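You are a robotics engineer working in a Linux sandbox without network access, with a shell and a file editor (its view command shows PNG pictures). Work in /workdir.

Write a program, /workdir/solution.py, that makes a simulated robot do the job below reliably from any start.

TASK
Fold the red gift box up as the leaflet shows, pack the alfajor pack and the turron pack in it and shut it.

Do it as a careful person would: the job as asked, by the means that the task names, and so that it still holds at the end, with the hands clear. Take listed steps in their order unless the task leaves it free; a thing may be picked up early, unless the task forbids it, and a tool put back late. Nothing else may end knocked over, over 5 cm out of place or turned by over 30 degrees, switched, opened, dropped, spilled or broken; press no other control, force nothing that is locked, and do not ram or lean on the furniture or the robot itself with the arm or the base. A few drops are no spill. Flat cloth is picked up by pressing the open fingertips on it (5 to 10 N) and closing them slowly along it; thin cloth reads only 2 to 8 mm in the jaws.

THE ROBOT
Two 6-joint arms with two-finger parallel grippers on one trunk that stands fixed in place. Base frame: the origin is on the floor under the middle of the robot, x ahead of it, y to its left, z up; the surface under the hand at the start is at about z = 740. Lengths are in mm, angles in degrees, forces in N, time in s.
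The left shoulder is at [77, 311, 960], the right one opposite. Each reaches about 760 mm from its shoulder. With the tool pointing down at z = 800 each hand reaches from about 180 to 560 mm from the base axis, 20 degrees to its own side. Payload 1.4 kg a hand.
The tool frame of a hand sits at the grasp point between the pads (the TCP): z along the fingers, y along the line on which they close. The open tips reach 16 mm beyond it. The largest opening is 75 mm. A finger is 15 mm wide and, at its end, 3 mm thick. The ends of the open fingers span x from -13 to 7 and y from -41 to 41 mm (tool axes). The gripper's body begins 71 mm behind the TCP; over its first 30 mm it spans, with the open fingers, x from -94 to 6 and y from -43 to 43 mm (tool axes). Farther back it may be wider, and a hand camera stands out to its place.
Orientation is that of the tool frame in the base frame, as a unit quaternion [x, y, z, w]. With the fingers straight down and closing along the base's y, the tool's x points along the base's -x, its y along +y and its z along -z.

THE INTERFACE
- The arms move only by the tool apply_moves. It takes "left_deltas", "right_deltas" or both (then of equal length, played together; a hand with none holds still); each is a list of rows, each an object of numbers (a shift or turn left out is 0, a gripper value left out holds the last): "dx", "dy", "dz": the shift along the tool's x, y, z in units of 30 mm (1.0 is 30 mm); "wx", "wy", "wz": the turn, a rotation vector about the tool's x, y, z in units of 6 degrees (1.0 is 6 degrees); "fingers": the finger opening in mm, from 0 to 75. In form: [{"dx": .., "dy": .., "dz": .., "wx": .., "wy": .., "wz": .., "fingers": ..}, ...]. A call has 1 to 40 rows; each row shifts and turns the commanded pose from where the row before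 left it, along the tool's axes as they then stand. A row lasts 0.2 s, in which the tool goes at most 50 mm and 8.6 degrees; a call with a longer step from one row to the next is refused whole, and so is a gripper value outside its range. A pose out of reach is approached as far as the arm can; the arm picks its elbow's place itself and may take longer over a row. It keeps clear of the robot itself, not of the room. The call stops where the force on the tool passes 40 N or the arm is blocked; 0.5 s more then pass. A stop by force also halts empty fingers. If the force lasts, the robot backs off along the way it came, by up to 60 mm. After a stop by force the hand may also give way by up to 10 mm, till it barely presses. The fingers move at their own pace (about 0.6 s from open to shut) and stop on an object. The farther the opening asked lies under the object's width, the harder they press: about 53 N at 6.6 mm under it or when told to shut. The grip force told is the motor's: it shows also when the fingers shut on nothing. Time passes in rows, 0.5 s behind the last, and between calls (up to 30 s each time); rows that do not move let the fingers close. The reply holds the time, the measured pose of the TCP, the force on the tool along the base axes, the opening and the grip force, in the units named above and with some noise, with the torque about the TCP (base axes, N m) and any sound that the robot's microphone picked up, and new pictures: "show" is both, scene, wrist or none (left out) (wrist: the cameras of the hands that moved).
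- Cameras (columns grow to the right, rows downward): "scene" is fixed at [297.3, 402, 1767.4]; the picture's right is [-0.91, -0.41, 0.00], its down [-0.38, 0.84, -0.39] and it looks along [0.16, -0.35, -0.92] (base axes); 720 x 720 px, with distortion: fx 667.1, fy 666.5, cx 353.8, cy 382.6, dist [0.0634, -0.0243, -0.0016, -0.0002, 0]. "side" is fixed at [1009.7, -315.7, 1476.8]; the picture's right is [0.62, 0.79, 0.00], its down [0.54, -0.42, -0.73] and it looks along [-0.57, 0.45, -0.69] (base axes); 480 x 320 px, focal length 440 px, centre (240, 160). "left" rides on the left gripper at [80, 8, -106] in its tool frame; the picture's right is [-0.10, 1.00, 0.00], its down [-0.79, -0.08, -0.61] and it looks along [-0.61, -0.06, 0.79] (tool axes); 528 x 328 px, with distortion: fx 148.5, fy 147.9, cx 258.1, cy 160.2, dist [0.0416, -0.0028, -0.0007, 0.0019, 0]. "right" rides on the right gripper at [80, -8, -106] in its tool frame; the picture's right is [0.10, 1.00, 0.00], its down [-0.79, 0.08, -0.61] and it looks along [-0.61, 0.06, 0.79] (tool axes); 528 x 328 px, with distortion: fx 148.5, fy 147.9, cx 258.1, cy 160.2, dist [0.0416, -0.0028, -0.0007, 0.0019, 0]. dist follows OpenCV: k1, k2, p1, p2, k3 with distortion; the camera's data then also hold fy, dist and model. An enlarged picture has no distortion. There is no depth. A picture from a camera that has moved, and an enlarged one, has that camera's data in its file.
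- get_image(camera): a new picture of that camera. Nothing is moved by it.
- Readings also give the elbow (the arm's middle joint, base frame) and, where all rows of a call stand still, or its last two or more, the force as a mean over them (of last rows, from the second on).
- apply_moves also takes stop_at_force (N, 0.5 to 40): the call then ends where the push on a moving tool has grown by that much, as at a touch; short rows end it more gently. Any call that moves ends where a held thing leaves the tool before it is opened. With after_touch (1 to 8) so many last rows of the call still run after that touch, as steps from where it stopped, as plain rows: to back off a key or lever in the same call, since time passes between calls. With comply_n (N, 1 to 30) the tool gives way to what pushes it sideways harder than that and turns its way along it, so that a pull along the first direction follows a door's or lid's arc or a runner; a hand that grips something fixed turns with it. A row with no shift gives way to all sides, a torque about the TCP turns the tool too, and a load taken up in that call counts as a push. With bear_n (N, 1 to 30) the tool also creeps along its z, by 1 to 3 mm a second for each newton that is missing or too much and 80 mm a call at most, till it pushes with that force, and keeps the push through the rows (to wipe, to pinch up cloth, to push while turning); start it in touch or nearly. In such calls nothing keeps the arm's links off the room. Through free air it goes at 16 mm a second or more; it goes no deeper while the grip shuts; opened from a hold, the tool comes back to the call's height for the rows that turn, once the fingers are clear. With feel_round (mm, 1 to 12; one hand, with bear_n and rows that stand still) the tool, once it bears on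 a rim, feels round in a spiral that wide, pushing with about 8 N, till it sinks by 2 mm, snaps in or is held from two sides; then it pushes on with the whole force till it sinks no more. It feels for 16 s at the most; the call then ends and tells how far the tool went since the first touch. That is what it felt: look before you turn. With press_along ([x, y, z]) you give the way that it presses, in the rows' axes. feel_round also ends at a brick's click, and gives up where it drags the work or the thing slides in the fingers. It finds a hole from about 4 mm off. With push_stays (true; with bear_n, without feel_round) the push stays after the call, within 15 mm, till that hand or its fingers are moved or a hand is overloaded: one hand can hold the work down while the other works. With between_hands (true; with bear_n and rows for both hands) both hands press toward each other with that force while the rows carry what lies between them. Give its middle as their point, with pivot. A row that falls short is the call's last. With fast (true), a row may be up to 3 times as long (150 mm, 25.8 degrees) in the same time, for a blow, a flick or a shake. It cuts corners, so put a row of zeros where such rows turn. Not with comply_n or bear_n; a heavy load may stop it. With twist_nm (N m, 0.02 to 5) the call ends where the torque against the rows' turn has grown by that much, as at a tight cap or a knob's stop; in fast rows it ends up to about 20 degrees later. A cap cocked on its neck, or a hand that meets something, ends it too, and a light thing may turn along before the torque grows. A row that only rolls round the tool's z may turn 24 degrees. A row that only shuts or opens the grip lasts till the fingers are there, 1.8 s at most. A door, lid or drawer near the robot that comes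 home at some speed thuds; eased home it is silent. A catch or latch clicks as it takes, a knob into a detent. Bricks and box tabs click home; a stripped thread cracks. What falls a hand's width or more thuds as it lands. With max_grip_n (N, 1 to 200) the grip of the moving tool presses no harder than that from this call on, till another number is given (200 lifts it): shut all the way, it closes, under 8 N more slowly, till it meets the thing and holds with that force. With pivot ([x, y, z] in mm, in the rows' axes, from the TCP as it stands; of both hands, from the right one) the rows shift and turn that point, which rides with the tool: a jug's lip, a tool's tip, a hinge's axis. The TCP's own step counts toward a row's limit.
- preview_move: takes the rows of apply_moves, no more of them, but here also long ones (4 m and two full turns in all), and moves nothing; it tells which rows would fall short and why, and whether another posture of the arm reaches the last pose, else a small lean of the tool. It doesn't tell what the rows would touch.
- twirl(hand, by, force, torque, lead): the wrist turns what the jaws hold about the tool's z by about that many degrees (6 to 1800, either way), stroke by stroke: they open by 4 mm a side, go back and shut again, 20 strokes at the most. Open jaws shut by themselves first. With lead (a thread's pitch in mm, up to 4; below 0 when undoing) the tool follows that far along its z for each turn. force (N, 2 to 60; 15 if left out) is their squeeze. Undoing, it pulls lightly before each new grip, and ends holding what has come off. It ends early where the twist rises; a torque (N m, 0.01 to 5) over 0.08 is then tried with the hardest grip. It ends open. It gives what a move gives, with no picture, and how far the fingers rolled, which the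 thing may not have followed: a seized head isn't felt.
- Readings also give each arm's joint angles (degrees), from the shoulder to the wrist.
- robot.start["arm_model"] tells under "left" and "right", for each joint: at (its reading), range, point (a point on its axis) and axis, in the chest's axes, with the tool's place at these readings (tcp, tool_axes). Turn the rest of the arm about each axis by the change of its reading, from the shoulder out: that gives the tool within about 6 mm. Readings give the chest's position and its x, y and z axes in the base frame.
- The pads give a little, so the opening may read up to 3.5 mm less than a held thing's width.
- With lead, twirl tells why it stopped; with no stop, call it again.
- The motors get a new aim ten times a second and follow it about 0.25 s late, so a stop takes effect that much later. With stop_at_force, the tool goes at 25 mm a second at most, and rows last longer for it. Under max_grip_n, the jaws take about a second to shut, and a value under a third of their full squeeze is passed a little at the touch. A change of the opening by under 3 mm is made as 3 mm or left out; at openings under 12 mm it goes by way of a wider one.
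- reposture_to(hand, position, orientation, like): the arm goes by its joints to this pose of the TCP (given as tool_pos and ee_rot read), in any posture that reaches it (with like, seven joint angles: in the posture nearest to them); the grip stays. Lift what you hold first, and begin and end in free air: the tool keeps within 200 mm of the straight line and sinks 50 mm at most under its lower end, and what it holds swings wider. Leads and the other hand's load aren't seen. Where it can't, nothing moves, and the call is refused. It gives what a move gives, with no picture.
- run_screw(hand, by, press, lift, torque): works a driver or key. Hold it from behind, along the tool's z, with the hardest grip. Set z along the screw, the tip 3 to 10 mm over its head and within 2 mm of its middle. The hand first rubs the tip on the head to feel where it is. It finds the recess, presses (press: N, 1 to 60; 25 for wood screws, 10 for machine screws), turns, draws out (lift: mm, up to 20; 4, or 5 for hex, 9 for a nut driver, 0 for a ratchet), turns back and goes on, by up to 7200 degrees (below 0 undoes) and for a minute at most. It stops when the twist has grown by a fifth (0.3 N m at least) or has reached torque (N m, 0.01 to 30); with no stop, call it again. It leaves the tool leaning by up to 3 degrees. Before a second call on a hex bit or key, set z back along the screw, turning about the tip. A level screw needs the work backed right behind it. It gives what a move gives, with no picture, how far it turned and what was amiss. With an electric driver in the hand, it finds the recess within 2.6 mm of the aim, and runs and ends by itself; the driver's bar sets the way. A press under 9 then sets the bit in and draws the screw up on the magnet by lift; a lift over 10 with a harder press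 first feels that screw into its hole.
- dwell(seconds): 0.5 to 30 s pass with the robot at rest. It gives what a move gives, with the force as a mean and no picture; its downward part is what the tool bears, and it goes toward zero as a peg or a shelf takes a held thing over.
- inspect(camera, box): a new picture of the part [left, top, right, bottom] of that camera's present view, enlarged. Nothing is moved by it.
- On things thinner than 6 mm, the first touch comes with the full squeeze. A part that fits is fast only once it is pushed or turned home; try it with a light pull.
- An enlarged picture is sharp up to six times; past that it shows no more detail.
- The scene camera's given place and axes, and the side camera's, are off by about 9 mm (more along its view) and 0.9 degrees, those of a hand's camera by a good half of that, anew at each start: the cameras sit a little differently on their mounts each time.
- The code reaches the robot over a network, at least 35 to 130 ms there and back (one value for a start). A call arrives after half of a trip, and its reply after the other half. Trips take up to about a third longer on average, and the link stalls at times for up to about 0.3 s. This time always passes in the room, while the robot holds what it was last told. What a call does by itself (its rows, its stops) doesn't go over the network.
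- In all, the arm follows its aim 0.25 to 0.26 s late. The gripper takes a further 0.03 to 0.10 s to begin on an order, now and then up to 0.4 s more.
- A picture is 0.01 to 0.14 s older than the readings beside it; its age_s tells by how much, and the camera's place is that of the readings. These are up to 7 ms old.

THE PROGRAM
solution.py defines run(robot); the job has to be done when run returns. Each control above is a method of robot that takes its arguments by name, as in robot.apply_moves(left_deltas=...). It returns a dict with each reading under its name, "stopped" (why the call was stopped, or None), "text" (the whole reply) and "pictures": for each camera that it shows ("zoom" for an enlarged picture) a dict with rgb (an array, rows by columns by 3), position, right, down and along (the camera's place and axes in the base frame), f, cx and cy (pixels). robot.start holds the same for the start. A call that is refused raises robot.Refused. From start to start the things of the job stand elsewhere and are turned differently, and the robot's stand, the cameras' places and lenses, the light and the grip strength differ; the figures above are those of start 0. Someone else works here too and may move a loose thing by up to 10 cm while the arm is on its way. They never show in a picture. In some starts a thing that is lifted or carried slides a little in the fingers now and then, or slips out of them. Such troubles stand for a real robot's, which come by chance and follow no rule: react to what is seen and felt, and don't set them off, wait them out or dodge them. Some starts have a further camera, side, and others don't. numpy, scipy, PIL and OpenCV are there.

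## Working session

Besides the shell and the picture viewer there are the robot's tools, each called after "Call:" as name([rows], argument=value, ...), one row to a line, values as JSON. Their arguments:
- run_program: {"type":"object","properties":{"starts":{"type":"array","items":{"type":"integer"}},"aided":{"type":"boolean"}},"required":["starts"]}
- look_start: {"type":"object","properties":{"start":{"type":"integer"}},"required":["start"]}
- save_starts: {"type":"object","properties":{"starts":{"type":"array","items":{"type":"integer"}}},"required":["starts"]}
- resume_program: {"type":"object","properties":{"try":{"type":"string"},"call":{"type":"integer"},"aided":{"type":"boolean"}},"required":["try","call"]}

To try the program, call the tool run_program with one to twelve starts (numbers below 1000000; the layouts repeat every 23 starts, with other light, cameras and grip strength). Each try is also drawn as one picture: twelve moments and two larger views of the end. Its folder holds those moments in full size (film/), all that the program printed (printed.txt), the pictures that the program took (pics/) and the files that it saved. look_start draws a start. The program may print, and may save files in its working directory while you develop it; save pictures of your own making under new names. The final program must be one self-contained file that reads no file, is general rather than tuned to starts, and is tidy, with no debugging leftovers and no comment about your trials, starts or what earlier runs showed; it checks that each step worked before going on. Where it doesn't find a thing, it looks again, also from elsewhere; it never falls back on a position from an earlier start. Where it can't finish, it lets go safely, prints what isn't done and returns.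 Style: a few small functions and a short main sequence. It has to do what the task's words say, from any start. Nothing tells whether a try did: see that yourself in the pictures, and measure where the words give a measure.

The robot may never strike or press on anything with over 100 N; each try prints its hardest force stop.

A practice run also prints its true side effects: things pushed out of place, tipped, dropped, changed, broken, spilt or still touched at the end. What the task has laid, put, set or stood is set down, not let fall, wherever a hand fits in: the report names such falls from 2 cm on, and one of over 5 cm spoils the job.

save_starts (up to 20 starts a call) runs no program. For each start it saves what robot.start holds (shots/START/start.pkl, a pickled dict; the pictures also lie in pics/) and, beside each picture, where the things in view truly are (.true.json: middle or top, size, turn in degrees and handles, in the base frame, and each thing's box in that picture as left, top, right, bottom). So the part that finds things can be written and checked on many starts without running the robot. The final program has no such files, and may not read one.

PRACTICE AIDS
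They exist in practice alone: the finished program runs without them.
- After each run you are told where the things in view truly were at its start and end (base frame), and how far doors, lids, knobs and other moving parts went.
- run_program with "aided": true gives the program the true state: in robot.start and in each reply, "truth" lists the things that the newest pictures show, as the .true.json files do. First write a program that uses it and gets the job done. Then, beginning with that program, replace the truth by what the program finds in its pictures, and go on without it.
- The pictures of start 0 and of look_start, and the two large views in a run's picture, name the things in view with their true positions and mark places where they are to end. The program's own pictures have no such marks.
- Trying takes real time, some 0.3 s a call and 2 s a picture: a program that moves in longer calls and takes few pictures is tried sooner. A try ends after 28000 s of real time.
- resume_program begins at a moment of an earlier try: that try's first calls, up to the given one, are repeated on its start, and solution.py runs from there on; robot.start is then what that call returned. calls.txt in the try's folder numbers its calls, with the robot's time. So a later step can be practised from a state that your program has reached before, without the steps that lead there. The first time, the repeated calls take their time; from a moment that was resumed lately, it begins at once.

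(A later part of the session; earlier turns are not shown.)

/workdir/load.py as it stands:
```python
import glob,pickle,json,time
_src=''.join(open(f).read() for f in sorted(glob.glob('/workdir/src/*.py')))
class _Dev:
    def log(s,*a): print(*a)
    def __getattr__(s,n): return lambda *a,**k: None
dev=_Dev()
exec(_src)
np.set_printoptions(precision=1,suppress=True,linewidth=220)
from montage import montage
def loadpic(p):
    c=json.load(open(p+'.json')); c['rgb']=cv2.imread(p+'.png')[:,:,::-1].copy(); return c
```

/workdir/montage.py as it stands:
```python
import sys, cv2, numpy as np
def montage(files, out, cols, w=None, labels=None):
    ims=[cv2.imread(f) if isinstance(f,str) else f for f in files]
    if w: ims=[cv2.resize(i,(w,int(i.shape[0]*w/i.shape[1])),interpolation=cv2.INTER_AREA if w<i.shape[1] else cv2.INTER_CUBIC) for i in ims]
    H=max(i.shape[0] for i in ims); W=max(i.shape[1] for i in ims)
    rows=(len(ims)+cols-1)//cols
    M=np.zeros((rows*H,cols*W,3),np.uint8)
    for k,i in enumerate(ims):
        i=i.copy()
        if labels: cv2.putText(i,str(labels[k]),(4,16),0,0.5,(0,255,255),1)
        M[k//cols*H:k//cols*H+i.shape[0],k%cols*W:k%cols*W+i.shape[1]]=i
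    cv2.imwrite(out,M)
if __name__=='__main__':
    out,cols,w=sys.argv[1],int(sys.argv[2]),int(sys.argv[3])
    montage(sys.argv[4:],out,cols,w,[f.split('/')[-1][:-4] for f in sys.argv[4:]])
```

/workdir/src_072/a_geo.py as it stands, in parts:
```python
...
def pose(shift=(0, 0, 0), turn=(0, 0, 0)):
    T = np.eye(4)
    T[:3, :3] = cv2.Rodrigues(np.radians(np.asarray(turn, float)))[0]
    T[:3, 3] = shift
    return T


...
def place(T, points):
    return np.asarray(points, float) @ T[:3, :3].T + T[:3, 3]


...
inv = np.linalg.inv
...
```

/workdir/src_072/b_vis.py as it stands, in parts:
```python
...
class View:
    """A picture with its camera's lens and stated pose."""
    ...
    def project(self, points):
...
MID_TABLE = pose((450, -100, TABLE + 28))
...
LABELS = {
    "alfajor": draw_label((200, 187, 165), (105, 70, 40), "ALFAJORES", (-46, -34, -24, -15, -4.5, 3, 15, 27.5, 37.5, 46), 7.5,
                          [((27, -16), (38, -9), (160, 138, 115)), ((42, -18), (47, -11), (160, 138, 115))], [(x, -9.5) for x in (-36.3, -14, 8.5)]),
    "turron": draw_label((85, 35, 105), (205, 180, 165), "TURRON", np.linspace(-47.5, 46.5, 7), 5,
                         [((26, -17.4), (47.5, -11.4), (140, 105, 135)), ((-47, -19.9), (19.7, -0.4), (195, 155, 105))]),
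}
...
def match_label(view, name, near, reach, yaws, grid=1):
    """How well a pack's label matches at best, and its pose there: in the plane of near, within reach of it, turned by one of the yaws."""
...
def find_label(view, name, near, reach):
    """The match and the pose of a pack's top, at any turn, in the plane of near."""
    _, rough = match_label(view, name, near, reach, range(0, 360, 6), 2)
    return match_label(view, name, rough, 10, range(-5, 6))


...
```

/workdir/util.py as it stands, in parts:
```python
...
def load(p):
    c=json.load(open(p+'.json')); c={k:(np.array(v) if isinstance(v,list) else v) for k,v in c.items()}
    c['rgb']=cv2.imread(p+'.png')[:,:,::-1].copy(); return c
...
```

```bash
cd /workdir && export OMP_NUM_THREADS=1 && cat > t77.py <<'E'
exec(open('load.py').read())
import sys
from multiprocessing import Pool
C=pickle.load(open('labelcases2.pkl','rb'))
old=detail
def norm(s,eps):
    def f(image,grid):
        d=old(image,grid)
        return d/np.sqrt(cv2.GaussianBlur((d*d).mean(2),(0,0),s/grid)+eps**2)[...,None]
    return f
V={'old':old,'8/.05':norm(8,.05),'8/.1':norm(8,.1),'14/.05':norm(14,.05),'5/.05':norm(5,.05)}
def one(i):
    global detail
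    c=C[i]; t=c['truth'][c['name']]
    if t[4]>3: return
    v=View(loadpic(c['pic'])); v.pose=c['pose']; top=pose((t[0],t[1],t[2]+10),t[3]*Z)
    px=v.project(place(top,[(-60,-32,0),(60,-32,0),(60,32,0),(-60,32,0)]))
    H,W=v.red.shape
    if (place(inv(v.pose),top[:3,3])[2]<30) or not((px>0)&(px<(W,H))).all(): vis=False
    else: vis=True
    w=View(loadpic(c['pic'])); w.pose=c['pose']
    m=np.zeros((H,W),np.uint8); cv2.fillPoly(m,[np.int32(px.clip(-2000,2000))],1)
    if m.any(): w.rgb[m>0]=w.rgb[m>0].mean(0)
    out=[]
    for k,f in V.items():
        detail=f
        s=match_label(v,c['name'],top,14,range(-6,7,2))[0] if vis else np.nan
        fs=find_label(w,c['name'],MID_TABLE if c['kind']=='scene' else top,380 if c['kind']=='scene' else 130)[0] if i%3==0 else np.nan
        out.append((s,fs))
    return c['kind'],c['name'],c['pic'],t[2],np.array(out)
with Pool(3) as P: R=[r for r in P.map(one,range(len(C))) if r]
pickle.dump(R,open('/tmp/t77.pkl','wb'))
np.set_printoptions(precision=2)
for kind in('scene','close','hand'):
  for name in LABELS:
    A=np.array([r[4] for r in R if r[0]==kind and r[1]==name and (r[3]>755 or kind!='scene')])
    print(kind,name,len(A))
    for j,k in enumerate(V): print('   ',k,'true',np.nanpercentile(A[:,j,0],(0,5,15,50)),'false',np.nanpercentile(A[:,j,1],(50,90,100)))
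E
time python3 t77.py
```

```text
scene alfajor 53
    old true [0.57 0.57 0.58 0.74] false [0.47 0.48 0.48]
    8/.05 true [0.7  0.7  0.7  0.79] false [0.46 0.48 0.49]
    8/.1 true [0.68 0.68 0.68 0.78] false [0.47 0.49 0.49]
    14/.05 true [0.65 0.65 0.66 0.77] false [0.47 0.49 0.49]
    5/.05 true [0.71 0.71 0.72 0.81] false [0.46 0.48 0.5 ]
scene turron 30
    old true [0.78 0.78 0.79 0.81] false [0.47 0.5  0.51]
    8/.05 true [0.78 0.79 0.79 0.81] false [0.48 0.5  0.5 ]
    8/.1 true [0.79 0.79 0.79 0.81] false [0.47 0.5  0.5 ]
    14/.05 true [0.77 0.78 0.78 0.8 ] false [0.46 0.5  0.5 ]
    5/.05 true [0.79 0.79 0.8  0.82] false [0.49 0.5  0.51]
close alfajor 73
    old true [0.39 0.55 0.58 0.72] false [0.47 0.48 0.48]
    8/.05 true [0.36 0.6  0.65 0.76] false [0.45 0.48 0.5 ]
    8/.1 true [0.36 0.6  0.62 0.75] false [0.46 0.47 0.5 ]
    14/.05 true [0.36 0.57 0.6  0.74] false [0.46 0.48 0.49]
    5/.05 true [0.36 0.62 0.65 0.78] false [0.46 0.48 0.5 ]
close turron 43
    old true [0.59 0.65 0.68 0.79] false [0.44 0.46 0.47]
    8/.05 true [0.67 0.7  0.74 0.81] false [0.45 0.46 0.47]
    8/.1 true [0.66 0.7  0.73 0.81] false [0.45 0.46 0.47]
    14/.05 true [0.67 0.69 0.74 0.8 ] false [0.44 0.46 0.46]
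    5/.05 true [0.67 0.69 0.74 0.81] false [0.45 0.46 0.47]
hand alfajor 0Traceback (most recent call last):
  File "/workdir/t77.py", line 38, in <module>
    for j,k in enumerate(V): print('   ',k,'true',np.nanpercentile(A[:,j,0],(0,5,15,50)),'false',np.nanpercentile(A[:,j,1],(50,90,100)))
                                                                   ~^^^^^^^
IndexError: too many indices for array: array is 1-dimensional, but 3 were indexed

real	2m49.134s
user	5m19.445s
sys	0m2.199s
```

```bash
cd /workdir && ls src && wc -l src/*.py && cat src/a_geo.py src/b_vis.py
```

```text
a_geo.py
b_vis.py
c_arm.py
d_job.py
e_fold.py
f_pack.py
g_lid.py
z_main.py
  134 src/a_geo.py
  258 src/b_vis.py
  228 src/c_arm.py
  241 src/d_job.py
  426 src/e_fold.py
  146 src/f_pack.py
  141 src/g_lid.py
   58 src/z_main.py
 1632 total
"""Fold the red gift box as its leaflet shows, pack the alfajor and the turron in it and shut it."""
import re
from contextlib import suppress
from itertools import product, zip_longest
from operator import itemgetter
from typing import NamedTuple

import cv2
import numpy as np
from scipy.ndimage import map_coordinates
from scipy.optimize import least_squares
from scipy.signal import fftconvolve
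from scipy.spatial import cKDTree
from scipy.spatial.transform import Rotation

TABLE = 740.0
CARD = 3.0
X, Y, Z = np.eye(3)


class Failed(Exception):
    """A step did not work and the job cannot go on."""


# ---------------------------------------------------------------- poses (4 x 4 matrices, mm and degrees)

def sin(degrees):
    return np.sin(np.radians(degrees))


def cos(degrees):
    return np.cos(np.radians(degrees))


def unit(v):
    return np.asarray(v, float) / np.linalg.norm(v)


def pose(shift=(0, 0, 0), turn=(0, 0, 0)):
    T = np.eye(4)
    T[:3, :3] = cv2.Rodrigues(np.radians(np.asarray(turn, float)))[0]
    T[:3, 3] = shift
    return T


def about(point, turn):
    """A turn round an axis through the point."""
    return pose(point, turn) @ pose(-np.asarray(point, float))


def on_table(x, y, yaw):
    return pose((x, y, TABLE), yaw * Z)


def place(T, points):
    return np.asarray(points, float) @ T[:3, :3].T + T[:3, 3]


def step(A, B):
    """Shift and turn from A to B, in A's axes."""
    D = inv(A) @ B
    return D[:3, 3], Rotation.from_matrix(D[:3, :3]).as_rotvec(degrees=True)


def yaw_of(T):
    return np.degrees(np.arctan2(T[1, 0], T[0, 0]))


def is_near(A, B, slack):
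    """Whether two poses are within so many millimetres, and a quarter as many degrees, of each other."""
    return (np.linalg.norm(step(A, B), axis=1) < (slack, slack / 4)).all()


def wrap(angle):
    return (angle + 180) % 360 - 180


def first_good(options, merit, enough):
    """The first option with enough merit, else the one with the most."""
    best = (-np.inf, None)
    for option in options:
        best = max(best, (merit(option), option), key=itemgetter(0))
        if best[0] >= enough:
            break
    return best[1]


inv = np.linalg.inv


# ---------------------------------------------------------------- the box
# Box axes: origin under the middle of the floor, x along its length, y toward the lid, z up.
# A panel is (parent, point on its crease, way it points when flat, outline on the flat blank).

def mirrored(half):
    return half + [(-x, y) for x, y in reversed(half)]


def make_panels():
    wall = [(90.8, 59), (90.8, 124)]
    ear = [(90, 62.7), (144.7, 62.7), (144.7, 105.8), (120.3, 119.7), (90, 121.8)]
    wing = [(82, 125.8), (96, 130.5), (109.4, 138.2), (123.5, 153.6), (137.4, 176), (137.4, 212), (82, 231.3)]
    panels = {
        "floor": (None, (0, 0), Y, mirrored([(93.2, -59), (93.2, 59)])),
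        "front": ("floor", (0, -59), -Y, mirrored([(x, -y) for x, y in wall] + [(10.6, -124), (7.5, -116.5), (1, -113.5)])),
        "back": ("floor", (0, 59), Y, mirrored(wall)),
        "lid": ("back", (0, 124.2), Y, mirrored([(82.4, 124.2), (82.4, 238.8)])),
        "flap": ("lid", (0, 239), Y, mirrored([(77.1, 239), (77.1, 275), (74.3, 286), (66.5, 293.8), (54.5, 296.4)])),
    }
    for name, s in (("left", -1), ("right", 1)):
        for part, parent, crease, outline in (
                ("front ear", "front", 90, [(x, -y) for x, y in ear]),
                ("back ear", "back", 90, ear),
                ("outer", "floor", 93.2, [(93.2, -60.3), (158.6, -60.3), (158.6, 60.3), (93.2, 60.3)]),
                ("top", name + " outer", 158.3, [(158.3, -56.4), (165.1, -56.1), (165.1, 56.1), (158.3, 56.4)]),
                ("inner", name + " top", 165.1, [(165.1, -56.1), (228, -53), (228, 53), (165.1, 56.1)]),
                ("wing", "lid", 82, wing)):
            panels[f"{name} {part}"] = (parent, (s * crease, 0), s * X, [(s * x, y) for x, y in outline])
    return panels


PANELS = make_panels()
OUTLINES = {name: np.array([(x, y, CARD / 2) for x, y in panel[3]]) for name, panel in PANELS.items()}
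BLANK = np.concatenate(list(OUTLINES.values()))


def fold(box, angles):
    """Where each panel of the flat blank gets to, with the box at this pose and these creases bent."""
    frames = {None: box}
    for name, (parent, crease, way, _) in PANELS.items():
        frames[name] = frames[parent]
        if angles.get(name):
            frames[name] = frames[parent] @ about((*crease, CARD / 2), angles[name] * np.array([way[1], -way[0], 0]))
    return frames


# ---------------------------------------------------------------- seeing

class View:
    """A picture with its camera's lens and stated pose."""

    def __init__(self, picture):
        self.rgb = cv2.GaussianBlur(np.asarray(picture["rgb"], np.float32), (0, 0), 0.6)
        r, g, b = np.moveaxis(self.rgb, 2, 0)
        self.red = (r - g) / (r + g + 20)
        self.warm = (r - b) / (r + b + 20)
        self.card = np.where(self.red > 0.28, 1.0, np.where(self.red > 0.03, -1.0, 0.0))  # 0 where the grey robot may hide it
        self.focal = np.array([picture["f"], picture.get("fy", picture["f"])])
        self.centre = np.array([picture["cx"], picture["cy"]])
        self.dist = picture.get("dist", np.zeros(5))
        self.pose = pose(picture["position"])
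        self.pose[:3, :3] = Rotation.from_matrix(np.c_[picture["right"], picture["down"], picture["along"]]).as_matrix()

    def project(self, points):
        d = (np.asarray(points, float) - self.pose[:3, 3]) @ self.pose[:3, :3]
        x, y = np.moveaxis(d[..., :2] / np.maximum(d[..., 2:], 1), -1, 0)
        k1, k2, p1, p2, k3 = self.dist
        r2 = np.minimum(x * x + y * y, 6)
        k = 1 + k1 * r2 + k2 * r2 ** 2 + k3 * r2 ** 3
        bent = [x * k + 2 * p1 * x * y + p2 * (r2 + 2 * x * x), y * k + p1 * (r2 + 2 * y * y) + 2 * p2 * x * y]
        return self.centre + self.focal * np.stack(bent, -1)

    def overlook(self, chain, radius):
        """Within the radius of a chain of links, what is not red may hide card."""
        mask = np.zeros(self.red.shape, np.uint8)
        for point in np.linspace(chain[:-1], chain[1:], 8).reshape(-1, 3):
            cv2.circle(mask, np.int32(self.project(point).clip(-2000, 2000)), int(self.focal[0] * radius / np.linalg.norm(point - self.pose[:3, 3])), 1, -1)
        self.card[(mask > 0) & (self.card < 0)] = 0

    def cover(self, frames):
        """The pixels that the card would cover."""
        mask = np.zeros(self.red.shape, np.float32)
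        for name, outline in OUTLINES.items():
            ring = np.linspace(outline, np.roll(outline, -1, 0), 6, axis=1).reshape(-1, 3)
            pixels = np.clip(self.project(face(self, frames[name], ring)), -2000, 2000)
            cv2.fillPoly(mask, [np.int32(pixels * 16)], 1, shift=4)
        return mask


def sample(image, pixels):
    return map_coordinates(image, [pixels[..., 1], pixels[..., 0]], order=1, cval=np.nan)


def face(view, frame, points):
    """Points of a panel, on the face that the camera sees."""
    normal = frame[:3, 2]
    return place(frame, points) + normal * CARD / 2 * np.sign((view.pose[:3, 3] - place(frame, points[0])) @ normal)


def rim_points(outline, spacing=5):
    """Points along a panel's edges, each with the way along the edge and the way out of the panel."""
    rows = []
    for a, b in zip(outline, np.roll(outline, -1, 0)):
        along, out = unit(b - a), np.cross(unit(b - a), Z)
        out *= np.sign(out @ (a - outline.mean(0)))
        rows += [(a + along * s, along, out) for s in np.arange(3, np.linalg.norm(b - a) - 2.9, spacing)]
    return np.array(rows)


RIMS = {name: rim_points(outline) for name, outline in OUTLINES.items()}


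def rim_pixels(view, frames, shift=None):
    """The picture's places of all rim points; shift moves them a millimetre along (1) or out of (2) their edge."""
    return view.project(np.concatenate(
        [face(view, frames[name], rim[:, 0] + (rim[:, shift] if shift else 0)) for name, rim in RIMS.items()]))


def find_edges(view, frames, reach):
    """For the rim points on the card's silhouette: where red ends, looking across the edge by reach pixels."""
    at = rim_pixels(view, frames)
    across = (rim_pixels(view, frames, 1) - at)[:, ::-1] * (1, -1)
    across /= np.linalg.norm(across, axis=1, keepdims=True) + 1e-9
    across *= np.sign(((rim_pixels(view, frames, 2) - at) * across).sum(1, keepdims=True))
    cover = view.cover(frames)
    free = (sample(cover, at + 2.5 * across) < 0.2) & (sample(cover, at + 5 * across) < 0.2)
    offsets = np.arange(-reach - 2, reach + 2.1, 0.5)
    line = at[:, None] + offsets[:, None] * across[:, None]
    red, warm = sample(view.red, line), sample(view.warm, line)
    drop = np.nan_to_num(red[:, :-8] - red[:, 8:]) * (red[:, :-8] > 0.25) * (red[:, 8:] < 0.25) * (warm[:, 8:] > 0.06)
    window = drop.argmax(1)[:, None] + np.arange(8)
    slope = np.take_along_axis(np.nan_to_num(red[:, :-1] - red[:, 1:]), window, 1).clip(1e-4) ** 2
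    found = ((offsets[window] + 0.25) * slope).sum(1) / slope.sum(1)
    return at + found[:, None] * across, across, free & (drop.max(1) > 0.15)


def fit_edges(views, model, x, spread, reaches=(14, 7, 3, 2)):
    """Adjust x, held near its start by spread, till the card's outline fits the views.

    model(x) gives the panels' frames and may set the views' poses. Returns x and the edge points that fit in each view.
    """
    def misses(x):
        frames = model(x)
        return [((rim_pixels(view, frames) - at) * across).sum(1)[ok] for view, (at, across, ok) in zip(views, edges)]

    start = np.array(x, float)
    for reach in reaches:
        frames = model(x)
        edges = [find_edges(view, frames, reach) for view in views]
        soft = reach / 5

        def cost(x):
            miss = np.concatenate(misses(x))
            return np.r_[np.sign(miss) * soft * np.sqrt(np.log1p((miss / soft) ** 2)), (x - start) / spread]

        x = least_squares(cost, x, x_scale=spread, max_nfev=12).x
    return x, [int((abs(miss) < 1).sum()) for miss in misses(x)]


GRID = 4.0
PLAN = np.stack(np.meshgrid(np.arange(0, 1000, GRID), np.arange(-600, 700, GRID), indexing="ij"), -1)


def from_above(view, image, height=0):
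    """The image laid out over PLAN, at a height above the table."""
    return sample(image, view.project(np.dstack([PLAN, np.full(PLAN.shape[:2], TABLE + height)])))


def best_match(evidence, outlines_at, yaws):
    """The pose on the table at which some outlines hold the most evidence; outlines_at(yaw) gives them about the origin."""
    best = (-np.inf, None)
    for yaw in yaws:
        shape = np.zeros((201, 201), np.float32)
        for outline in outlines_at(yaw):
            cv2.fillPoly(shape, [np.int32(outline[:, 1::-1] / GRID + 100.5)], 1)
        score = fftconvolve(evidence, shape[::-1, ::-1], "same")
        if score.max() > best[0]:
            best = (score.max(), on_table(*PLAN[np.unravel_index(score.argmax(), score.shape)], yaw))
    return best[1]


def match_box(view, near, angles, yaws):
    """Roughly where the box stands, from the red that a view shows; near is a first guess, for the perspective."""
    def outlines_at(yaw):
        frames, eye = fold(on_table(*near[:2, 3], yaw), angles), view.pose[:3, 3]
        rays = [place(frames[name], outline) - eye for name, outline in OUTLINES.items()]
        return [eye + ray * (TABLE - eye[2]) / ray[:, 2:] - near[:3, 3] for ray in rays]

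    return best_match(np.nan_to_num(from_above(view, view.card)), outlines_at, yaws)


def match_angles(views, box, angles, free):
    """Roughly how far the free creases are bent, from the red that the views show."""
    def merit(name, angle):
        frames = fold(box, {**angles, name: angle})
        return sum((view.cover(frames) * view.card).sum() for view in views) - 2 * abs(angle - angles.get(name, 0))

    for name in free:
        angles = {**angles, name: max(range(0, 121, 4), key=lambda angle: merit(name, angle))}
    return angles


def find_blank(view):
    """The flat blank's pose as this view has it; the view's own pose is put right by the blank's outline."""
    box = match_box(view, on_table(0, 0, 0), {}, range(0, 360, 4))
    frames, stated = fold(box, {}), view.pose

    def model(x):
        view.pose = stated @ pose(x[:3], x[3:])
        return frames

    _, (points,) = fit_edges([view], model, np.zeros(6), np.array([30, 30, 30, 6, 6, 6]))
    if points < 80:
        raise Failed("the flat box is not to be seen")
    return box


def free_room(view, box):
    """The bare table round the flat blank: its near edge (x), its far end (x), and where the packs and their board begin (y)."""
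    card = cv2.dilate(np.uint8(from_above(view, view.cover(fold(box, {}))) > 0), np.ones((5, 5)))
    shades = [np.log(from_above(view, view.rgb[..., colour]) + 15) for colour in (0, 2)]
    edges = np.uint8((sum(np.hypot(*np.gradient(shade)) for shade in shades) > 0.13) & (card == 0))
    lines = cv2.morphologyEx(cv2.dilate(edges, np.ones((2, 1))), cv2.MORPH_OPEN, np.ones((1, 16)))
    xs, ys = PLAN[:, 0, 0], PLAN[0, :, 1]
    x, y, _ = place(box, (0, 50, 0))
    near = max(xs[(xs < 350) & (cv2.dilate(lines, np.ones((5, 1)))[:, abs(ys) < 380].sum(1) > 75)], default=x - 150)
    far = min(xs[(xs > near + 400) & (edges[:, abs(ys - 170) < 220].sum(1) > 8)], default=near + 450)
    packs = [top for score, top in (find_label(view, name, MID_TABLE, 380) for name in LABELS) if score > SEEN]
    margins = np.array([*product((-1, 1), (-1, 1), [0])]) * (70, 50 if len(packs) == 2 else 140, 0)
    right = max((place(top, margins)[:, 1].max() for top in packs), default=y - 250)
    return near, far, right


def draw_label(ground, ink, name, cuts, foot, bars=(), rings=()):
    """A pack's top, a pixel to the millimetre: its name (letters between the cuts along x, from foot up to y = 19), bars and rings."""
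    def pixel(x, y):
        return int(4 * x + 210), int(4 * y + 96)

    label = np.full((192, 420, 3), ground, np.float32)
    for letter, begin, end in zip(name, cuts, cuts[1:]):
        glyph = cv2.putText(np.zeros((90, 90), np.uint8), letter, (6, 78), cv2.FONT_HERSHEY_TRIPLEX, 3, 1, 5)
        x, y, width, height = cv2.boundingRect(glyph)
        (left, low), (right, high) = pixel(begin + 0.3, foot), pixel(end - 0.3, 19)
        label[low:high, left:right][cv2.resize(glyph[y + height:y:-1, x:x + width], (right - left, high - low)) > 0] = ink
    for a, b, colour in bars:
        cv2.rectangle(label, pixel(*a), pixel(*b), colour, -1)
    for ring in rings:
        cv2.circle(label, pixel(*ring), 37, (205, 198, 197), -1)
        cv2.circle(label, pixel(*ring), 37, (165, 110, 60), 7)
    return cv2.resize(label, (105, 48), interpolation=cv2.INTER_AREA)


MID_TABLE = pose((450, -100, TABLE + 28))
SEEN = 0.62  # the least match of a label that is really there
LABELS = {
    "alfajor": draw_label((200, 187, 165), (105, 70, 40), "ALFAJORES", (-46, -34, -24, -15, -4.5, 3, 15, 27.5, 37.5, 46), 7.5,
                          [((27, -16), (38, -9), (160, 138, 115)), ((42, -18), (47, -11), (160, 138, 115))], [(x, -9.5) for x in (-36.3, -14, 8.5)]),
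    "turron": draw_label((85, 35, 105), (205, 180, 165), "TURRON", np.linspace(-47.5, 46.5, 7), 5,
                         [((26, -17.4), (47.5, -11.4), (140, 105, 135)), ((-47, -19.9), (19.7, -0.4), (195, 155, 105))]),
}


def detail(image, grid):
    """The print in an image with this many millimetres to the pixel, rid of shadows and glare."""
    image = np.log(image.clip(0) + 30)
    return cv2.GaussianBlur(image, (0, 0), 1.2 / grid) - cv2.GaussianBlur(image, (0, 0), 7 / grid)


def match_label(view, name, near, reach, yaws, grid=1):
    """How well a pack's label matches at best, and its pose there: in the plane of near, within reach of it, turned by one of the yaws."""
    margin = slice(4 // grid, -4 // grid)
    label = detail(cv2.resize(cv2.GaussianBlur(LABELS[name], (0, 0), 1), None, fx=1 / grid, fy=1 / grid), grid)[margin, margin]
    steps = np.arange(-reach - 60, reach + 60.1, grid)
    pixels = np.float32(view.project(place(near, np.stack(np.meshgrid(steps, steps, [0]), -1)[:, :, 0])))
    flat = cv2.remap(view.rgb, pixels, None, cv2.INTER_LINEAR)
    flat = detail(flat + np.float32(np.random.default_rng(0).normal(0, 2, flat.shape)), grid)  # the noise keeps blank places from matching
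    middle, best = (len(steps) - 1) / 2, (-1, near)
    for yaw in yaws:
        turned = cv2.warpAffine(flat, cv2.getRotationMatrix2D((middle, middle), yaw, 1), flat.shape[:2], borderMode=cv2.BORDER_REFLECT)
        _, score, _, corner = cv2.minMaxLoc(cv2.matchTemplate(turned, label, cv2.TM_CCOEFF_NORMED))
        if score > best[0]:
            shift = grid * (corner + (np.array(label.shape[1::-1]) - 1) / 2 - middle)
            best = (score, near @ pose(turn=yaw * Z) @ pose((*shift, 0)))
    return best


def find_label(view, name, near, reach):
    """The match and the pose of a pack's top, at any turn, in the plane of near."""
    _, rough = match_label(view, name, near, reach, range(0, 360, 6), 2)
    return match_label(view, name, rough, 10, range(-5, 6))


def settle_label(view, name, near, reach):
    """The same from close by, where it shows if the pack lies higher, lower or aslant."""
    score, top = find_label(view, name, near, reach)
    while True:
        ray = top[:3, 3] - view.pose[:3, 3]
        others = [pose(rise * ray / ray[2]) @ top for rise in (-8, -4, 4, 8)] + [top @ pose(turn=by * axis) for by in (-8, 8) for axis in (X, Y)]
        better, other = max((match_label(view, name, near, 0, range(-4, 5, 2)) for near in others), key=itemgetter(0))
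        if better < score + 0.015:
            return score, top
        score, top = match_label(view, name, other, 0, range(-2, 3))
```

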